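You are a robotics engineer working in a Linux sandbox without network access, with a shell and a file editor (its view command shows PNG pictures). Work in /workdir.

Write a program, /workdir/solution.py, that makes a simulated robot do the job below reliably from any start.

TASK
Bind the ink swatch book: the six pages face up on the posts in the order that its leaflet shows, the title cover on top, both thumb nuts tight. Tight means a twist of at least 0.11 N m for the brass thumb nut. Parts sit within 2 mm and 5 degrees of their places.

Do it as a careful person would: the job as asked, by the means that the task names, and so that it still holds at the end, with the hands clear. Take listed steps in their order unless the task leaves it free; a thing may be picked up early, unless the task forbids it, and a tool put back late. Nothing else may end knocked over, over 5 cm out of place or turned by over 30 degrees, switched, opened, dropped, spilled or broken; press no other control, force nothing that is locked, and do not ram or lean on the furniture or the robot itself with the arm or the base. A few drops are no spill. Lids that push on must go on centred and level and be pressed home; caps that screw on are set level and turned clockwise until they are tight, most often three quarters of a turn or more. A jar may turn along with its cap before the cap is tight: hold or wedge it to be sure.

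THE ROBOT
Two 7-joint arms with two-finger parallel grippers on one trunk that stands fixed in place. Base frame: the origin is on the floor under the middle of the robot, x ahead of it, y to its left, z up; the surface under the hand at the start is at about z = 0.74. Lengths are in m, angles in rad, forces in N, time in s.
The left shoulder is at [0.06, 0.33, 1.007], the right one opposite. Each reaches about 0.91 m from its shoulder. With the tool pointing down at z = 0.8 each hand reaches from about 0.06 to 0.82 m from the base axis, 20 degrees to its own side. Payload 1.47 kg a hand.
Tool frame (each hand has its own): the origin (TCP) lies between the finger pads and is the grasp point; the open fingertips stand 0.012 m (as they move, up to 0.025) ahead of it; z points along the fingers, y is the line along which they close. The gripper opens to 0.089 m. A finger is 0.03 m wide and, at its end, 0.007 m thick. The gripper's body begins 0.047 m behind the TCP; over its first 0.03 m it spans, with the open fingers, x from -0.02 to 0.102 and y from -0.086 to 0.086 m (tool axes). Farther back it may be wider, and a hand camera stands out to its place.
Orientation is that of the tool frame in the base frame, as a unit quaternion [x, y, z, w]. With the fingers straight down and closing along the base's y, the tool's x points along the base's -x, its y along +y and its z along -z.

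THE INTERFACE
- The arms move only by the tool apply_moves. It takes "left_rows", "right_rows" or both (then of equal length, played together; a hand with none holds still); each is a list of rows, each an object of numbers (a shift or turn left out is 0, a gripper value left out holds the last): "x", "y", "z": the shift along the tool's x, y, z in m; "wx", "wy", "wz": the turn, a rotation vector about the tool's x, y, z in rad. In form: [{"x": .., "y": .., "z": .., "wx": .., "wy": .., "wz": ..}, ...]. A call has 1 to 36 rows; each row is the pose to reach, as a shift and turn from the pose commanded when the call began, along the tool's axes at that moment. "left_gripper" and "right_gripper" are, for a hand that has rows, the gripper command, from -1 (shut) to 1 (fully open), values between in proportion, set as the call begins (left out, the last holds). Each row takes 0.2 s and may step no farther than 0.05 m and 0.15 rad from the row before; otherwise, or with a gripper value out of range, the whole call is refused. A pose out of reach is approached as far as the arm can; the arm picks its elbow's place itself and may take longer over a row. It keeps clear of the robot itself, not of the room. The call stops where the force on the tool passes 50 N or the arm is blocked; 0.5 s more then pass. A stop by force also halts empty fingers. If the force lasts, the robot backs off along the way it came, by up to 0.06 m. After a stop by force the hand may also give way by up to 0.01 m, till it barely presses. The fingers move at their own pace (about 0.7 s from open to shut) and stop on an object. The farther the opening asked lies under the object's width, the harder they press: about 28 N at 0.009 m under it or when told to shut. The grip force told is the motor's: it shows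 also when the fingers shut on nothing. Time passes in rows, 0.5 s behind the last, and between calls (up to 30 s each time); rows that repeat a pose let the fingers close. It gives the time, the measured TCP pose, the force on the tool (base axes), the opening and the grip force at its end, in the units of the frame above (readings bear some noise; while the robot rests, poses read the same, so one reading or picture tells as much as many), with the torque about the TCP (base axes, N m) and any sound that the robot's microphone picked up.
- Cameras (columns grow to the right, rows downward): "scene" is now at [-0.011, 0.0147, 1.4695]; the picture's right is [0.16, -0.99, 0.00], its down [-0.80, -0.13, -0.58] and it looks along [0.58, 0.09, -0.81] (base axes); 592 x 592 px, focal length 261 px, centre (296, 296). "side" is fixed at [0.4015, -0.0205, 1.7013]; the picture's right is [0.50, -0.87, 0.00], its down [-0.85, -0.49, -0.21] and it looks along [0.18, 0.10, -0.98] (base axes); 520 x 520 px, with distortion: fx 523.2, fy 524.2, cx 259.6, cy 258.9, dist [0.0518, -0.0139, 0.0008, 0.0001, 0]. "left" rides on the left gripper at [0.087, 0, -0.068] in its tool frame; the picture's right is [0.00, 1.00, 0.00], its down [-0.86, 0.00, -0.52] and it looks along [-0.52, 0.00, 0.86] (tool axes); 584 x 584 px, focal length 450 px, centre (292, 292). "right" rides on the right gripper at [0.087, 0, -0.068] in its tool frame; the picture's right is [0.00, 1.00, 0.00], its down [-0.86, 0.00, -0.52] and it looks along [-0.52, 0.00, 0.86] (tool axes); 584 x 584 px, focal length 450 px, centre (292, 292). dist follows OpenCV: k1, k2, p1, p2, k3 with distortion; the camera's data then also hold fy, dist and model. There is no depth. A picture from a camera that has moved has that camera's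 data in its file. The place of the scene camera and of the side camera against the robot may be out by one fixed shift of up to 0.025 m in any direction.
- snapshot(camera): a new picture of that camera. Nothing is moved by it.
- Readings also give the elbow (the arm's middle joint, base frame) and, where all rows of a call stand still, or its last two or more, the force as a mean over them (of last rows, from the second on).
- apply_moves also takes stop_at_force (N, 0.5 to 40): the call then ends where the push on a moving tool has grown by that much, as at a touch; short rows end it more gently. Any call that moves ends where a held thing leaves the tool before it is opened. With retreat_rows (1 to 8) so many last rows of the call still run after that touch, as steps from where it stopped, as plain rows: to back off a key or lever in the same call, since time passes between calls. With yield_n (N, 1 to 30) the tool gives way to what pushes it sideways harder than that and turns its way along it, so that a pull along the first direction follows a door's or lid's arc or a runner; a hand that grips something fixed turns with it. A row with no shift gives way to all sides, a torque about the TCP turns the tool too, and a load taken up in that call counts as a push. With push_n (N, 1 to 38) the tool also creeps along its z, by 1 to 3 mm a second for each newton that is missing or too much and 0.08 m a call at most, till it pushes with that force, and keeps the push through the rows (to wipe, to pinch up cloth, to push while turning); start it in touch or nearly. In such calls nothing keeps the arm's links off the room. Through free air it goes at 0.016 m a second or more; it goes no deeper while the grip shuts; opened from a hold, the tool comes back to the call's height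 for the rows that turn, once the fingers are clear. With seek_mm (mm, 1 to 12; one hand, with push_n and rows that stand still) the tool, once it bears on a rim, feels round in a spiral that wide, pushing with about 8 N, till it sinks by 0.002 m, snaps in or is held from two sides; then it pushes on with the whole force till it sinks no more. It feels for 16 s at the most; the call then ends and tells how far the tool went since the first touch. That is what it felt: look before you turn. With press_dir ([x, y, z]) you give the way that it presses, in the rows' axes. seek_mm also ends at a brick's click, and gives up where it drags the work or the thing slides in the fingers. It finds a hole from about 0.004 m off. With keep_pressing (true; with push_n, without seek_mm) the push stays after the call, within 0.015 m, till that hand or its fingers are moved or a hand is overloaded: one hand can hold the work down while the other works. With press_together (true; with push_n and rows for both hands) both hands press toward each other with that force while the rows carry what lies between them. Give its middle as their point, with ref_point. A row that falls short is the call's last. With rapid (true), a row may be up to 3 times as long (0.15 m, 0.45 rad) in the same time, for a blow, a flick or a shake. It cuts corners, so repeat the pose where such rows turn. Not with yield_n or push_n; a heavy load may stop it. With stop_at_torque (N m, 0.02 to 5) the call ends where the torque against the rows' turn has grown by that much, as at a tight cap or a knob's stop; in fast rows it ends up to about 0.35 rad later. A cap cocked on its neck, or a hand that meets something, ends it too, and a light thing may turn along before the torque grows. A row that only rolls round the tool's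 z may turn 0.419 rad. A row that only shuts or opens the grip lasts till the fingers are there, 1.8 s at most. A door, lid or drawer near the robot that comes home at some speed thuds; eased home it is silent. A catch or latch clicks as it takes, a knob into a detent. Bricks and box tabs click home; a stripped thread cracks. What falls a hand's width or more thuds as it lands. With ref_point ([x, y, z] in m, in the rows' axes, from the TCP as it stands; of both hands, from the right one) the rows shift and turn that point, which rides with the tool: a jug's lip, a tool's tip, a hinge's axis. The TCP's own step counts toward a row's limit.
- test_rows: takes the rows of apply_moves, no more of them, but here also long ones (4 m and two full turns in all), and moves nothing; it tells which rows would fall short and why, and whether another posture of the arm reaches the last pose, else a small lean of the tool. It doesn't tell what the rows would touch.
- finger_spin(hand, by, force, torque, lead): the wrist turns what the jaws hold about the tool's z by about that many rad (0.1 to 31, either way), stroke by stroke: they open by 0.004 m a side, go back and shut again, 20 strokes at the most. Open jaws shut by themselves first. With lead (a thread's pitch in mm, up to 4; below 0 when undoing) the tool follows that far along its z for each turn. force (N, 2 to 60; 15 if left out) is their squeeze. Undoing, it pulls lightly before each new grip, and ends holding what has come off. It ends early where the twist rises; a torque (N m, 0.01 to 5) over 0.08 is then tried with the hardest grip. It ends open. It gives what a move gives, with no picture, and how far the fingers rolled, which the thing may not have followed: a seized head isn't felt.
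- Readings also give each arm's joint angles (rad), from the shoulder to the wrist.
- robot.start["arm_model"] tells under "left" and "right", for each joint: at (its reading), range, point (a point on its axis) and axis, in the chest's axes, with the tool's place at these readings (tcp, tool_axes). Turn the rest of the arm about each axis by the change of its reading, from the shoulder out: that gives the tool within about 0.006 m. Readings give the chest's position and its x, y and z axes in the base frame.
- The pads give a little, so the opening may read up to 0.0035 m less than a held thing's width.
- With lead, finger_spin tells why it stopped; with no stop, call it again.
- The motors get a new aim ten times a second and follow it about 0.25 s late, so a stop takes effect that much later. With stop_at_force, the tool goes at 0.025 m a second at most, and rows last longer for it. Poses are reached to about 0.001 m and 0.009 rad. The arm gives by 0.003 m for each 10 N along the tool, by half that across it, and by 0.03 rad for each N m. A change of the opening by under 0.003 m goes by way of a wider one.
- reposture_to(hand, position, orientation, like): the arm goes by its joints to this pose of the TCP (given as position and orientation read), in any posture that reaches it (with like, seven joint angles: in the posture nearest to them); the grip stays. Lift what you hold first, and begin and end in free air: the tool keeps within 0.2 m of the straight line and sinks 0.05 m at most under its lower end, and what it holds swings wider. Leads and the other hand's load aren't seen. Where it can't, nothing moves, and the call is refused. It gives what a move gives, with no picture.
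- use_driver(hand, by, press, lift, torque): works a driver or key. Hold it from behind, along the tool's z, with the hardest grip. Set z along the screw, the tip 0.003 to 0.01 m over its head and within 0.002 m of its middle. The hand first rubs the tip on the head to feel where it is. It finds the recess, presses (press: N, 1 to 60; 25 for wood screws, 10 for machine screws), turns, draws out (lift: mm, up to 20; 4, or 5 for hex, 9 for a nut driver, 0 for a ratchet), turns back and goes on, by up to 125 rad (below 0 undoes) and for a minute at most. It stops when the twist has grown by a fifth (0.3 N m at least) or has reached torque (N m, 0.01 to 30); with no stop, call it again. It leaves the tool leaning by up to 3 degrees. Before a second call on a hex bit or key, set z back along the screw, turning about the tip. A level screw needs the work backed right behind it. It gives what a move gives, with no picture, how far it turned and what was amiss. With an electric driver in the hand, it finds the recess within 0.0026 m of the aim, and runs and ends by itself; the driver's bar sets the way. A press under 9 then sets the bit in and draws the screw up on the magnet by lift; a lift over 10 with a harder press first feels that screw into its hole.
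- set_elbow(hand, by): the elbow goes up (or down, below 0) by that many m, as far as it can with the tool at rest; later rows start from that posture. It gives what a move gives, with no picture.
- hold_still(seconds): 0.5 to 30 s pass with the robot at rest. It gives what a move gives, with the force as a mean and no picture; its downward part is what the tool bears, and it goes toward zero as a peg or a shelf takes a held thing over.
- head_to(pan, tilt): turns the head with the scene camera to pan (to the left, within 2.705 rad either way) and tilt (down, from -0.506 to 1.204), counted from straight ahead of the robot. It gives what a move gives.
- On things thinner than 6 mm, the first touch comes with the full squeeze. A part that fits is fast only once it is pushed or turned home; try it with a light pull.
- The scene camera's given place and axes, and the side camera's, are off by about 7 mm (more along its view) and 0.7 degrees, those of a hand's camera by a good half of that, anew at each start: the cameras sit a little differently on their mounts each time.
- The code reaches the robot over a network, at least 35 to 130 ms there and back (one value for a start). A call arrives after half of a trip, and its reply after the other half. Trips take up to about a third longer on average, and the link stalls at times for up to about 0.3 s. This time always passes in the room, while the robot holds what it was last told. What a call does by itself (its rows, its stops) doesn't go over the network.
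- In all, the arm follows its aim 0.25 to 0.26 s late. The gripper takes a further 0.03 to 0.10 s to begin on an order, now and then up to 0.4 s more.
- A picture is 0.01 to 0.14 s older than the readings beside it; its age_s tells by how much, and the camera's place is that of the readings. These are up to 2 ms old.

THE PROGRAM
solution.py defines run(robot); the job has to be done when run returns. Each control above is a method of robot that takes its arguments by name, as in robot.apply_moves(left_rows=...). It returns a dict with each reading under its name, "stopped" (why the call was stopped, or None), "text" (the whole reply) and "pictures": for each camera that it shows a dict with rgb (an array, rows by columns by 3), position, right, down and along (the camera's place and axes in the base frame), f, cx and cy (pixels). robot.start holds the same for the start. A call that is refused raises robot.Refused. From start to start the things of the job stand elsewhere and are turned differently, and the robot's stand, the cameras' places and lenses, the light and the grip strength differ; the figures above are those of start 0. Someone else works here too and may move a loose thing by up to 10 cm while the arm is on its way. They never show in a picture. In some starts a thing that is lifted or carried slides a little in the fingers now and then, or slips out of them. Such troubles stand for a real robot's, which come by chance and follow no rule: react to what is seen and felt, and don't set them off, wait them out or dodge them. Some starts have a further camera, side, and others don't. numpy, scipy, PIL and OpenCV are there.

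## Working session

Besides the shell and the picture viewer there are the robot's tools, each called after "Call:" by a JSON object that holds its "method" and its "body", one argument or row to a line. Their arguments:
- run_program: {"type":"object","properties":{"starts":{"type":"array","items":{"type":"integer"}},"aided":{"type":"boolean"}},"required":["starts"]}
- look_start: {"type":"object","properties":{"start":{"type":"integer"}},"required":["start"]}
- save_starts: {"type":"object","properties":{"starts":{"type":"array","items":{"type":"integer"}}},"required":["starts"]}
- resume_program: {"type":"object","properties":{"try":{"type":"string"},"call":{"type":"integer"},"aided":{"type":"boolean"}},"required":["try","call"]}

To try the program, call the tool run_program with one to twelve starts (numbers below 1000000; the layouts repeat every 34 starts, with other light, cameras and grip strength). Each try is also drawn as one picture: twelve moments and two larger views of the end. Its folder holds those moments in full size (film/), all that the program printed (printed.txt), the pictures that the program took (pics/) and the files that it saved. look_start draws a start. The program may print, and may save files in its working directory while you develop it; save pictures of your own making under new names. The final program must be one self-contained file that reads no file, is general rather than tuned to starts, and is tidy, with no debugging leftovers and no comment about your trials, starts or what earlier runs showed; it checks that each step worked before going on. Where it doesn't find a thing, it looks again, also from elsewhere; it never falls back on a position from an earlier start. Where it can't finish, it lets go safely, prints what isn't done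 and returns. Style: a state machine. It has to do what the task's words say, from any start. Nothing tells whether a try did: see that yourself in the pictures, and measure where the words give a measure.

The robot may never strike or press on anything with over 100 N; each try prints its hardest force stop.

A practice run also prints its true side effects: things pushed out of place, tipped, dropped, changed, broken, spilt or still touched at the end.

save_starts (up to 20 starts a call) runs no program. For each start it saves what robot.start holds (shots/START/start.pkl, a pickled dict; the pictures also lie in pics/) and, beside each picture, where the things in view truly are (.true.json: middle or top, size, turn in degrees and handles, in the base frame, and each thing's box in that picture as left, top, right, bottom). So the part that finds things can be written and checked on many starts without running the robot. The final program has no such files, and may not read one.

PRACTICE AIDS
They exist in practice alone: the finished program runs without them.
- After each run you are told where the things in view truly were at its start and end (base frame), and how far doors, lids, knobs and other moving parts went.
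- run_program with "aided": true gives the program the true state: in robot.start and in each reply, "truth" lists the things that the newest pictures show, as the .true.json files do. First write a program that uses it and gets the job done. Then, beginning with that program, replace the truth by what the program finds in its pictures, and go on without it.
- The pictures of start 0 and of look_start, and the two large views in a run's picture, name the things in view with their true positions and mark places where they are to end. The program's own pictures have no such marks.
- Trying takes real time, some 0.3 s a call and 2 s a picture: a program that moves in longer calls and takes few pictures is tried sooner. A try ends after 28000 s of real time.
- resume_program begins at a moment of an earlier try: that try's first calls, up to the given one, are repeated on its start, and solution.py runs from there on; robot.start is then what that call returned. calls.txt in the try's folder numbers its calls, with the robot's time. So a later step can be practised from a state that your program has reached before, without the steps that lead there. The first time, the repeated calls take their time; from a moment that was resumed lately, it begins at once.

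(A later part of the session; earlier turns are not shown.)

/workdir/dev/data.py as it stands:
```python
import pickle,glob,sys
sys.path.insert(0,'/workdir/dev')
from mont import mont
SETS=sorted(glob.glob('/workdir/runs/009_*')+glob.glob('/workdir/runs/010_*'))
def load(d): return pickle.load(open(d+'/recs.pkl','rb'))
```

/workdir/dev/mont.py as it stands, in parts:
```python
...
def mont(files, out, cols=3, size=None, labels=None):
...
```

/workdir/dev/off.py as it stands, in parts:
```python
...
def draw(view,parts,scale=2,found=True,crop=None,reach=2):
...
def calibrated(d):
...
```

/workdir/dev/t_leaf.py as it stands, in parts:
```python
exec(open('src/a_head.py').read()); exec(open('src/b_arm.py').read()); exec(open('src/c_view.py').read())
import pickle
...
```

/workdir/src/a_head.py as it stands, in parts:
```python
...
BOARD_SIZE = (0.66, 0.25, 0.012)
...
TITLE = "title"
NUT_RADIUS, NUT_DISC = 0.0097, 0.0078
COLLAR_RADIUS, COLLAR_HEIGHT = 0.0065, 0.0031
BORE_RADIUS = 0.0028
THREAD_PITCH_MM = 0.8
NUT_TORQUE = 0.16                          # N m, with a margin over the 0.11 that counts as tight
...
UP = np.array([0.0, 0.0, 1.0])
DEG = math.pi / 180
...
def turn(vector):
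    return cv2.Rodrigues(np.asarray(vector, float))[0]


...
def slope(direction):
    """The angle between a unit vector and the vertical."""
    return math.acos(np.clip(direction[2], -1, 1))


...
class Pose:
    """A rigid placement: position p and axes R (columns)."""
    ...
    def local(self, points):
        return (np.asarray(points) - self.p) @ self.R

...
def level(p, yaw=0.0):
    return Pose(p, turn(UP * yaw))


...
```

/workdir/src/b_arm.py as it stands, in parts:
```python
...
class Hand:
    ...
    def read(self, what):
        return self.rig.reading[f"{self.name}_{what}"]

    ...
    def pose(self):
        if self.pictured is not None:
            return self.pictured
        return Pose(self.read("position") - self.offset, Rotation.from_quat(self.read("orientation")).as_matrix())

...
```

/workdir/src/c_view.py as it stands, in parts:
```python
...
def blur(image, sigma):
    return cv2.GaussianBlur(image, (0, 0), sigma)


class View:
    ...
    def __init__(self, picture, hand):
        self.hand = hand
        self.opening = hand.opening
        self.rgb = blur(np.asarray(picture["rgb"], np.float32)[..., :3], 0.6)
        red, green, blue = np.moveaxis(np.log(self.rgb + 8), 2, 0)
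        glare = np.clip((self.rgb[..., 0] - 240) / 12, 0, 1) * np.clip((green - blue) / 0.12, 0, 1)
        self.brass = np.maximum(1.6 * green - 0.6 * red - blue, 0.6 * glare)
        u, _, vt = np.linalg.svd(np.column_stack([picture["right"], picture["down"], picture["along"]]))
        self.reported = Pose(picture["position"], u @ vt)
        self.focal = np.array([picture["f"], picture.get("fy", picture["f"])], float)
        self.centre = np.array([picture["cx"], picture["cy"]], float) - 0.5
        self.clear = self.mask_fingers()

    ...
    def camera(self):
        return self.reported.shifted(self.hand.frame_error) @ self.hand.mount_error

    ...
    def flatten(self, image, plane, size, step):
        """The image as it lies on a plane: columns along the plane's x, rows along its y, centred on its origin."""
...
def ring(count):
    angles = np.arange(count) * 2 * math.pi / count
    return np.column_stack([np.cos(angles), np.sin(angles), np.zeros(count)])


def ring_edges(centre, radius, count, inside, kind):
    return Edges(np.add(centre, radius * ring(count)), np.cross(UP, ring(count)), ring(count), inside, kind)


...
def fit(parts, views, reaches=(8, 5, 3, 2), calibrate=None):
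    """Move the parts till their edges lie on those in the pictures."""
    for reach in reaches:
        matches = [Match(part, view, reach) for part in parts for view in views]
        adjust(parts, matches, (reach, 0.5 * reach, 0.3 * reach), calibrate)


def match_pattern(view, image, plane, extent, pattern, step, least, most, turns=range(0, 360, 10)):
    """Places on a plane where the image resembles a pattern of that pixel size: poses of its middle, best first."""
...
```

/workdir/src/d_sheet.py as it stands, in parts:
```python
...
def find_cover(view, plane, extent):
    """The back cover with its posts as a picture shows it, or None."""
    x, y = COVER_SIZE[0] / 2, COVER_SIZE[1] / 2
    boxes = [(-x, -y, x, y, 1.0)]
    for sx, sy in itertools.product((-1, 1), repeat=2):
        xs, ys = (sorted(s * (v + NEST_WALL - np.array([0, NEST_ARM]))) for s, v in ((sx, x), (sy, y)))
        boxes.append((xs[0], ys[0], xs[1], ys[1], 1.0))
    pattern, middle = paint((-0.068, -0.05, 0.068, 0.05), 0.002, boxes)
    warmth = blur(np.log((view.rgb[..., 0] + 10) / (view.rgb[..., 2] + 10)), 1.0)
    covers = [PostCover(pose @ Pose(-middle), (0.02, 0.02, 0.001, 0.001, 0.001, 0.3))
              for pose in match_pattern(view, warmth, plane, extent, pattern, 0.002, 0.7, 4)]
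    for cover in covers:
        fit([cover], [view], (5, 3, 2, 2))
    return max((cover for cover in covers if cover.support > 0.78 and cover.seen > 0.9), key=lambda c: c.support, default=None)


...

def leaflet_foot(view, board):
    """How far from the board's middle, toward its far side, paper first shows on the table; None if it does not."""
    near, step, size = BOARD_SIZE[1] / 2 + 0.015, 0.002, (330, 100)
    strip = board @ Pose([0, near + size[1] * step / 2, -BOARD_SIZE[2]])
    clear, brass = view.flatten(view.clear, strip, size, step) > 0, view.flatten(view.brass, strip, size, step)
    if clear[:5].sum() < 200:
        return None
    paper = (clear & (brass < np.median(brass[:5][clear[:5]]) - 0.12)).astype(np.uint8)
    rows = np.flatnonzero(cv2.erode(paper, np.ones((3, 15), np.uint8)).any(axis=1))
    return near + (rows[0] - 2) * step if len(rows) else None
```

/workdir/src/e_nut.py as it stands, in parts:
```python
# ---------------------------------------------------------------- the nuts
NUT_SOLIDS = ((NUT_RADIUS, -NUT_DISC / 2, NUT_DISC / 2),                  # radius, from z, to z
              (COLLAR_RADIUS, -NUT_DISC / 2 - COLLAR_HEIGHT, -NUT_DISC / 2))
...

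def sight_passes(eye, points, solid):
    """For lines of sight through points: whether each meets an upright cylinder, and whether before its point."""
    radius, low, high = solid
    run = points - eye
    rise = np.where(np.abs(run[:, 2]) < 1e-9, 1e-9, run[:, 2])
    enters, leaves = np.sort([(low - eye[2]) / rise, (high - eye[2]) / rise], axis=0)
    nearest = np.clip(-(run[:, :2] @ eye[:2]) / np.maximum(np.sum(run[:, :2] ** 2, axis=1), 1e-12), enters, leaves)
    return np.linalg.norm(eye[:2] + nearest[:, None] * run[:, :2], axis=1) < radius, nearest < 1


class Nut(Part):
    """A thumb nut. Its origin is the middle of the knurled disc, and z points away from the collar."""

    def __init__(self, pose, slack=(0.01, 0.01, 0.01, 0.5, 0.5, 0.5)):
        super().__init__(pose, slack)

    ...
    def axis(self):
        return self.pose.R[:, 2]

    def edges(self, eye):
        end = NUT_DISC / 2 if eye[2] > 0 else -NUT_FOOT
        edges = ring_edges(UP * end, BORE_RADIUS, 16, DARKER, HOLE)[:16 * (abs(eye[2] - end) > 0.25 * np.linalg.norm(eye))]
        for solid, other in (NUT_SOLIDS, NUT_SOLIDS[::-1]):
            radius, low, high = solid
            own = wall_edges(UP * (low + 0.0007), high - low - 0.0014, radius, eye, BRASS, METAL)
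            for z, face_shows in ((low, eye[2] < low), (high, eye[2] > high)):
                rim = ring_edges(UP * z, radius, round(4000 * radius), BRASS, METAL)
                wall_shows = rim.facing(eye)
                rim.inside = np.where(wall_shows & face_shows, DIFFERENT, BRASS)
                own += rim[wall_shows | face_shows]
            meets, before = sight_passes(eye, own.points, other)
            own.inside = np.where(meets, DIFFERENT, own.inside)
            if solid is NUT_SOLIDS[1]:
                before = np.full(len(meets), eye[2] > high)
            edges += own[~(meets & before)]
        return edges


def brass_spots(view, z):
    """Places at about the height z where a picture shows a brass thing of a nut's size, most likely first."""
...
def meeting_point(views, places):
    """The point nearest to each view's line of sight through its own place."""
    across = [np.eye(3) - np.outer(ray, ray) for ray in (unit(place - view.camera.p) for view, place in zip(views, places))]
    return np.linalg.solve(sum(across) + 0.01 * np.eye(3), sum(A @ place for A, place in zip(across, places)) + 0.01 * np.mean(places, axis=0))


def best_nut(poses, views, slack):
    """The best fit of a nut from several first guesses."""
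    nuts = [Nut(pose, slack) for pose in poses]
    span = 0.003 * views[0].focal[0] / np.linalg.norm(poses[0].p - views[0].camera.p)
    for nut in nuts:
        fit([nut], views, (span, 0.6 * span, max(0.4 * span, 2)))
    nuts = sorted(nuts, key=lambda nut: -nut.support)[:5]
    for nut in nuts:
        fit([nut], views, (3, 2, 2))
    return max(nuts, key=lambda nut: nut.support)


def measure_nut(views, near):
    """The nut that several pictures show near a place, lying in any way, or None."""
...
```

```bash
cd /workdir; python3 - <<'E'
s=open('src/a_head.py').read()
a=s.index('NUT_RADIUS'); b=s.index('THREAD_PITCH')
s=s[:a]+'''NUT_RADIUS, NUT_DISC = 0.010, 0.008        # the knurled disc
NUT_FOOT = 0.007                           # from the middle of the disc down to the end of the collar
NUT_SOLIDS = ((0.0095, -0.0037, 0.0037), (0.0064, -0.0066, -0.0037))      # radius and z span between the chamfers
BORE_RADIUS = 0.0028
'''+s[b:]
open('src/a_head.py','w').write(s)
s=open('src/e_nut.py').read()
a=s.index('NUT_SOLIDS ='); b=s.index('def sight_passes')
s=s[:a]+s[b:]
s=s.replace('''        edges = ring_edges(UP * end, BORE_RADIUS, 16, DARKER, HOLE)[:16 * (abs(eye[2] - end) > 0.25 * np.linalg.norm(eye))]
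''','''        edges = ring_edges(UP * end, BORE_RADIUS, 24, DARKER, HOLE)
        if abs(eye[2]) < 0.25 * np.linalg.norm(eye):
            edges = edges[:0]
''')
open('src/e_nut.py','w').write(s)
s=open('src/d_sheet.py').read()
a=s.index('def leaflet_foot')
s=s[:a]+'''def leaflet_foot(views, board):
    """How far from the board's middle, toward its far side, the leaflet's paper first shows on the table."""
    near, step, size = BOARD_SIZE[1] / 2 + 0.008, 0.002, (330, 100)
    strip = board @ Pose([0, near + size[1] * step / 2, -BOARD_SIZE[2]])
    first = size[1]
    for view in views:
        clear, brass = view.flatten(view.clear, strip, size, step) > 0, view.flatten(view.brass, strip, size, step)
        if clear[:3].sum() > 150:
            paper = (clear & (brass < np.median(brass[:3][clear[:3]]) - 0.12)).astype(np.uint8)
            rows = np.flatnonzero(cv2.erode(paper, np.ones((3, 15), np.uint8)).any(axis=1))
            first = min([first, *rows[:1]])
    return near + (first - 2) * step
'''
open('src/d_sheet.py','w').write(s)
E
cd dev; cat > t_nut.py <<'E'
from off import *
ims=[]
for d in SETS:
    recs,H,th,C=calibrated(d)
    board=level([C[0]+0.035,C[1],0.752],-math.pi/2)
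    nuts=[t for t in th if 'nut' in t['name']]
    ov=[r['view'] for r in recs if r['tag']=='over']; foot=leaflet_foot(ov,board)
    print(d[-2:],'foot',round(foot-0.125,3),[[round(min(np.linalg.norm(p[:2]-t['centre'][:2]) for t in nuts)*1e3) for p in brass_spots(v,0.755) if board.local(p)[1]<foot] for v in ov])
    for t in nuts:
        views=[r['view'] for r in recs if r['tag']=='nut '+str(t['centre'])]
        t0=time.time(); n=measure_nut(views,np.array(t['centre'])+[0.003,-0.002,0.002])
        if n is None: print('   NONE',t['centre']); continue
        pairs=[measure_nut(list(vv),np.array(t['centre'])+[0.003,-0.002,0.002]) for vv in itertools.combinations(views,2)]
        print('    ',t['centre'],t['tilt'],'->',(n.pose.p-n.axis*0.0015-t['centre'])*1e3,'tilt %.1f az %.0f sup %.2f'%(slope(n.axis)/DEG,math.atan2(n.axis[1],n.axis[0])/DEG,n.support),[p and (round(slope(p.axis)/DEG),round(float(p.support),2)) for p in pairs])
        ims+= [draw(v,[n],3,crop=200) for v in views]
mont(ims[:40],'m1.png',10); mont(ims[40:],'m2.png',10)
E
python3 t_nut.py
```

```text
12 foot 0.052 [[], [0]]
     [0.625, -0.134, 0.757] 0 -> [-0.07 -0.04  0.31] tilt 0.5 az 87 sup 0.96 [(1, 0.98), (2, 0.96), (3, 0.96)]
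     [0.453, -0.273, 0.75] 90 -> [ 0.24  0.02 -0.26] tilt 88.1 az -180 sup 0.88 [(88, 0.86), (84, 0.72), (88, 0.84)]
18 foot 0.026 [[], [3, 2]]
     [0.486, -0.199, 0.745] 180 -> [-0.2   0.23  0.63] tilt 178.5 az -55 sup 0.91 [(178, 0.91), (179, 0.9), (178, 0.9)]
     [0.73, -0.102, 0.757] 0 -> [-0.1   0.27  0.71] tilt 3.0 az -127 sup 0.82 [(3, 0.83), (2, 0.97), (1, 0.76)]
37 foot 0.044 [[], [1]]
     [0.501, 0.009, 0.748] 40 -> [ 0.6   0.22 -0.15] tilt 39.8 az -177 sup 0.83 [(40, 0.81), (36, 0.87), (41, 0.85)]
     [0.692, -0.265, 0.757] 0 -> [ 0.05 -0.23  0.35] tilt 1.3 az 140 sup 0.94 [(3, 0.94), (3, 0.96), (4, 0.93)]
41 foot 0.204 [[1], [2]]
     [0.555, 0.084, 0.745] 0 -> [ 0.35 -0.2   0.35] tilt 2.3 az -108 sup 0.86 [(4, 0.91), (1, 0.89), (3, 0.87)]
     [0.602, -0.287, 0.748] 40 -> [-0.28 -0.51  0.07] tilt 39.9 az 179 sup 0.87 [(40, 0.83), (37, 0.91), (40, 0.86)]
44 foot 0.204 [[2, 3, 177, 124, 90], [2, 4, 102]]
     [0.768, -0.03, 0.748] 40 -> [ 0.34 -0.19  0.18] tilt 38.6 az -1 sup 0.88 [(39, 0.88)]
     [0.516, 0.056, 0.757] 0 -> [0.32 0.1  0.15] tilt 3.4 az 177 sup 0.89 [(2, 0.92), (3, 0.91), (5, 0.94)]
48 foot 0.05 [[1, 4], [4]]
     [0.722, 0.199, 0.745] 0 -> [0.24 0.08 0.71] tilt 0.4 az 175 sup 0.87 [(0, 0.87)]
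     [0.718, -0.022, 0.749] 47 -> [ 0.72  0.04 -0.93] tilt 46.0 az -1 sup 0.81 [(46, 0.81)]
49 foot 0.062 [[5], [1, 3]]
     [0.72, -0.082, 0.747] 22 -> [ 0.26  0.26 -0.06] tilt 25.0 az -7 sup 0.82 [(25, 0.82)]
     [0.625, -0.347, 0.757] 0 -> [ 0.18 -0.22 -0.32] tilt 2.6 az 111 sup 0.87 [(3, 0.86), (2, 0.89), (3, 0.92)]
55 foot 0.03 [[2], [1]]
     [0.683, -0.248, 0.757] 0 -> [0.08 0.08 0.24] tilt 0.8 az 41 sup 0.94 [(1, 0.96), (1, 0.96), (2, 0.94)]
     [0.499, 0.111, 0.75] 90 -> [-2.16 -0.55  0.19] tilt 83.0 az -0 sup 0.65 [(89, 0.93), (83, 0.7), (89, 0.86)]
57 foot 0.028 [[5], [1]]
     [0.537, -0.196, 0.745] 180 -> [-0.29 -0.16  0.69] tilt 178.9 az -10 sup 0.91 [(179, 0.89), (179, 0.93), (179, 0.86)]
     [0.515, -0.073, 0.745] 0 -> [-0.01  0.06  0.56] tilt 2.8 az 132 sup 0.93 [(3, 0.96), (2, 0.94), (3, 0.93)]
60 foot 0.026 [[], [0, 5]]
     [0.665, -0.22, 0.757] 0 -> [ 0.33 -0.51  0.51] tilt 4.4 az 135 sup 0.91 [(4, 0.94), (2, 0.98), (6, 0.92)]
     [0.438, -0.376, 0.745] 180 -> [0.48 0.   0.31] tilt 179.3 az -38 sup 0.96 [(180, 0.94), (179, 0.96), (179, 0.94)]
62 foot 0.204 [[3, 256, 201, 156], [2, 3, 181]]
     [0.685, -0.075, 0.757] 0 -> [0.38 0.14 0.73] tilt 4.3 az 139 sup 0.91 [(4, 0.96), (3, 0.94), (6, 0.94)]
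     [0.435, -0.115, 0.745] 180 -> [-0.36 -0.37  0.28] tilt 177.8 az -22 sup 0.90 [(179, 0.93), (178, 0.89), (178, 0.9)]
63 foot 0.204 [[], [2, 1]]
     [0.78, -0.165, 0.757] 0 -> [-0.03  0.39  0.18] tilt 2.7 az -58 sup 0.88 [(2, 0.93), (3, 0.88), (2, 0.89)]
     [0.618, -0.227, 0.757] 0 -> [ 0.37 -0.23  0.32] tilt 2.5 az 94 sup 0.91 [(3, 0.85), (1, 0.94), (4, 0.92)]
64 foot 0.078 [[3, 2], [3]]
     [0.741, 0.02, 0.757] 0 -> [ 0.17 -0.18  0.46] tilt 2.3 az -142 sup 0.92 [(2, 0.92)]
     [0.772, 0.139, 0.745] 0 -> [-0.09 -0.21  0.3 ] tilt 1.4 az -20 sup 0.83 [(1, 0.83)]
65 foot 0.018 [[], [2]]
     [0.454, -0.018, 0.75] 90 -> [ 0.06 -0.67 -1.15] tilt 89.2 az -179 sup 0.67 [(89, 0.69), (79, 0.56), (88, 0.68)]
     [0.685, -0.088, 0.757] 0 -> [-0.03 -0.25 -0.02] tilt 3.2 az 141 sup 0.87 [(3, 0.84), (3, 0.96), (7, 0.87)]
```

```bash
cd /workdir; python3 - <<'E'
s=open('src/c_view.py').read()
s=s.replace('''        self.brass = np.maximum(1.6 * green - 0.6 * red - blue, 0.6 * glare)
''','''        self.brass = np.maximum(1.6 * green - 0.6 * red - blue, np.where(glare > 0, 0.6 * glare, -1)).astype(np.float32)
        self.warmth = blur(red - blue, 1.0)
''')
open('src/c_view.py','w').write(s)
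s=open('src/d_sheet.py').read()
s=s.replace('''    warmth = blur(np.log((view.rgb[..., 0] + 10) / (view.rgb[..., 2] + 10)), 1.0)
''','').replace('match_pattern(view, warmth,','match_pattern(view, view.warmth,')
a=s.index('    first = size[1]')
s=s[:a]+'''    firsts = []
    for view in views:
        clear, warmth = view.flatten(view.clear, strip, size, step) > 0, view.flatten(view.warmth, strip, size, step)
        if clear[:3].sum() > 150:
            paper = (clear & (warmth < np.median(warmth[:3][clear[:3]]) - 0.2)).astype(np.uint8)
            ends = cv2.erode(paper, np.ones((3, 15), np.uint8)).any(axis=1) | ~clear.any(axis=1)
            firsts.append(np.argmax(np.r_[ends, True]))
    return near + (min(firsts, default=6) - 2) * step
'''
open('src/d_sheet.py','w').write(s)
s=open('src/e_nut.py').read()
a=s.index('def best_nut')
s=s[:a]+'''def best_nut(poses, views, slack, anchor=None):
    """The best fit of a nut from several first guesses."""
    nuts = [Nut(anchor or pose, slack) for pose in poses]
    span = 0.003 * views[0].focal[0] / np.linalg.norm(poses[0].p - views[0].camera.p)
    for nut, pose in zip(nuts, poses):
        nut.pose = pose
        fit([nut], views, (span, 0.6 * span, max(0.4 * span, 2)))
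    nuts = sorted(nuts, key=lambda nut: -nut.support)[:5]
    for nut in nuts:
        fit([nut], views, (3, 2, 2))
    return max(nuts, key=lambda nut: nut.support)


def measure_nut(views, near):
    """The nut that several pictures show near a place, lying in any way, or None."""
    sightings = []
    for view in views:
        spots = [spot for spot in brass_spots(view, near[2]) if np.linalg.norm(spot - near) < 0.025]
        if spots:
            sightings.append((view, spots[0]))
    if len(sightings) < 2:
        return None
    views, places = zip(*sightings)
    middle = meeting_point(views, places)
    first = best_nut([Pose(middle, turn(UP * around * DEG) @ turn([0, tilt * DEG, 0]))
                      for tilt, count in ((0, 1), (35, 8), (80, 12), (130, 6), (180, 1))
                      for around in np.arange(count) * 360 / count], views, LOOSE_NUT)
    second = best_nut([first.pose @ Pose(UP * shift, turn([flip, 0, 0]) @ turn(lean))
                       for flip in (0, math.pi) for shift in (-0.002, 0, 0.002) for lean in [np.zeros(3), *0.2 * ring(4)]],
                      views, LOOSE_NUT)
    nut = max(first, second, key=lambda nut: nut.support)
    return nut if nut.support > 0.55 else None
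'''
s=s.replace("slack=(0.01, 0.01, 0.01, 0.5, 0.5, 0.5)):","slack=LOOSE_NUT):").replace("def sight_passes","LOOSE_NUT = (0.01, 0.01, 0.01, 0.5, 0.5, 0.5)\n\n\ndef sight_passes")
open('src/e_nut.py','w').write(s)
E
cd dev; sed -i 's/^        pairs=.*/        pairs=[]/' t_nut.py; python3 t_nut.py | grep -E "foot|\] (90|47) "
```

```text
12 foot 0.052 [[], [0]]
     [0.453, -0.273, 0.75] 90 -> [ 0.24  0.02 -0.3 ] tilt 88.2 az -180 sup 0.88 []
18 foot 0.026 [[], [3, 2]]
37 foot 0.044 [[], [1]]
41 foot 0.038 [[1], [2]]
44 foot 0.036 [[2, 3], [2, 4]]
48 foot 0.05 [[1, 4], [4]]
     [0.718, -0.022, 0.749] 47 -> [ 0.8   0.17 -0.66] tilt 48.0 az 0 sup 0.85 []
49 foot 0.06 [[5], [1, 3]]
55 foot 0.03 [[2], [1]]
     [0.499, 0.111, 0.75] 90 -> [-0.38 -0.4  -0.34] tilt 89.6 az 179 sup 0.94 []
57 foot 0.028 [[5], [1]]
60 foot 0.026 [[], [0, 5]]
62 foot 0.062 [[3], [2, 3]]
63 foot 0.022 [[], [2, 1]]
64 foot 0.076 [[3, 2], [3]]
65 foot 0.016 [[], [2]]
     [0.454, -0.018, 0.75] 90 -> [ 0.14 -0.58 -1.05] tilt 89.7 az 180 sup 0.70 []
```

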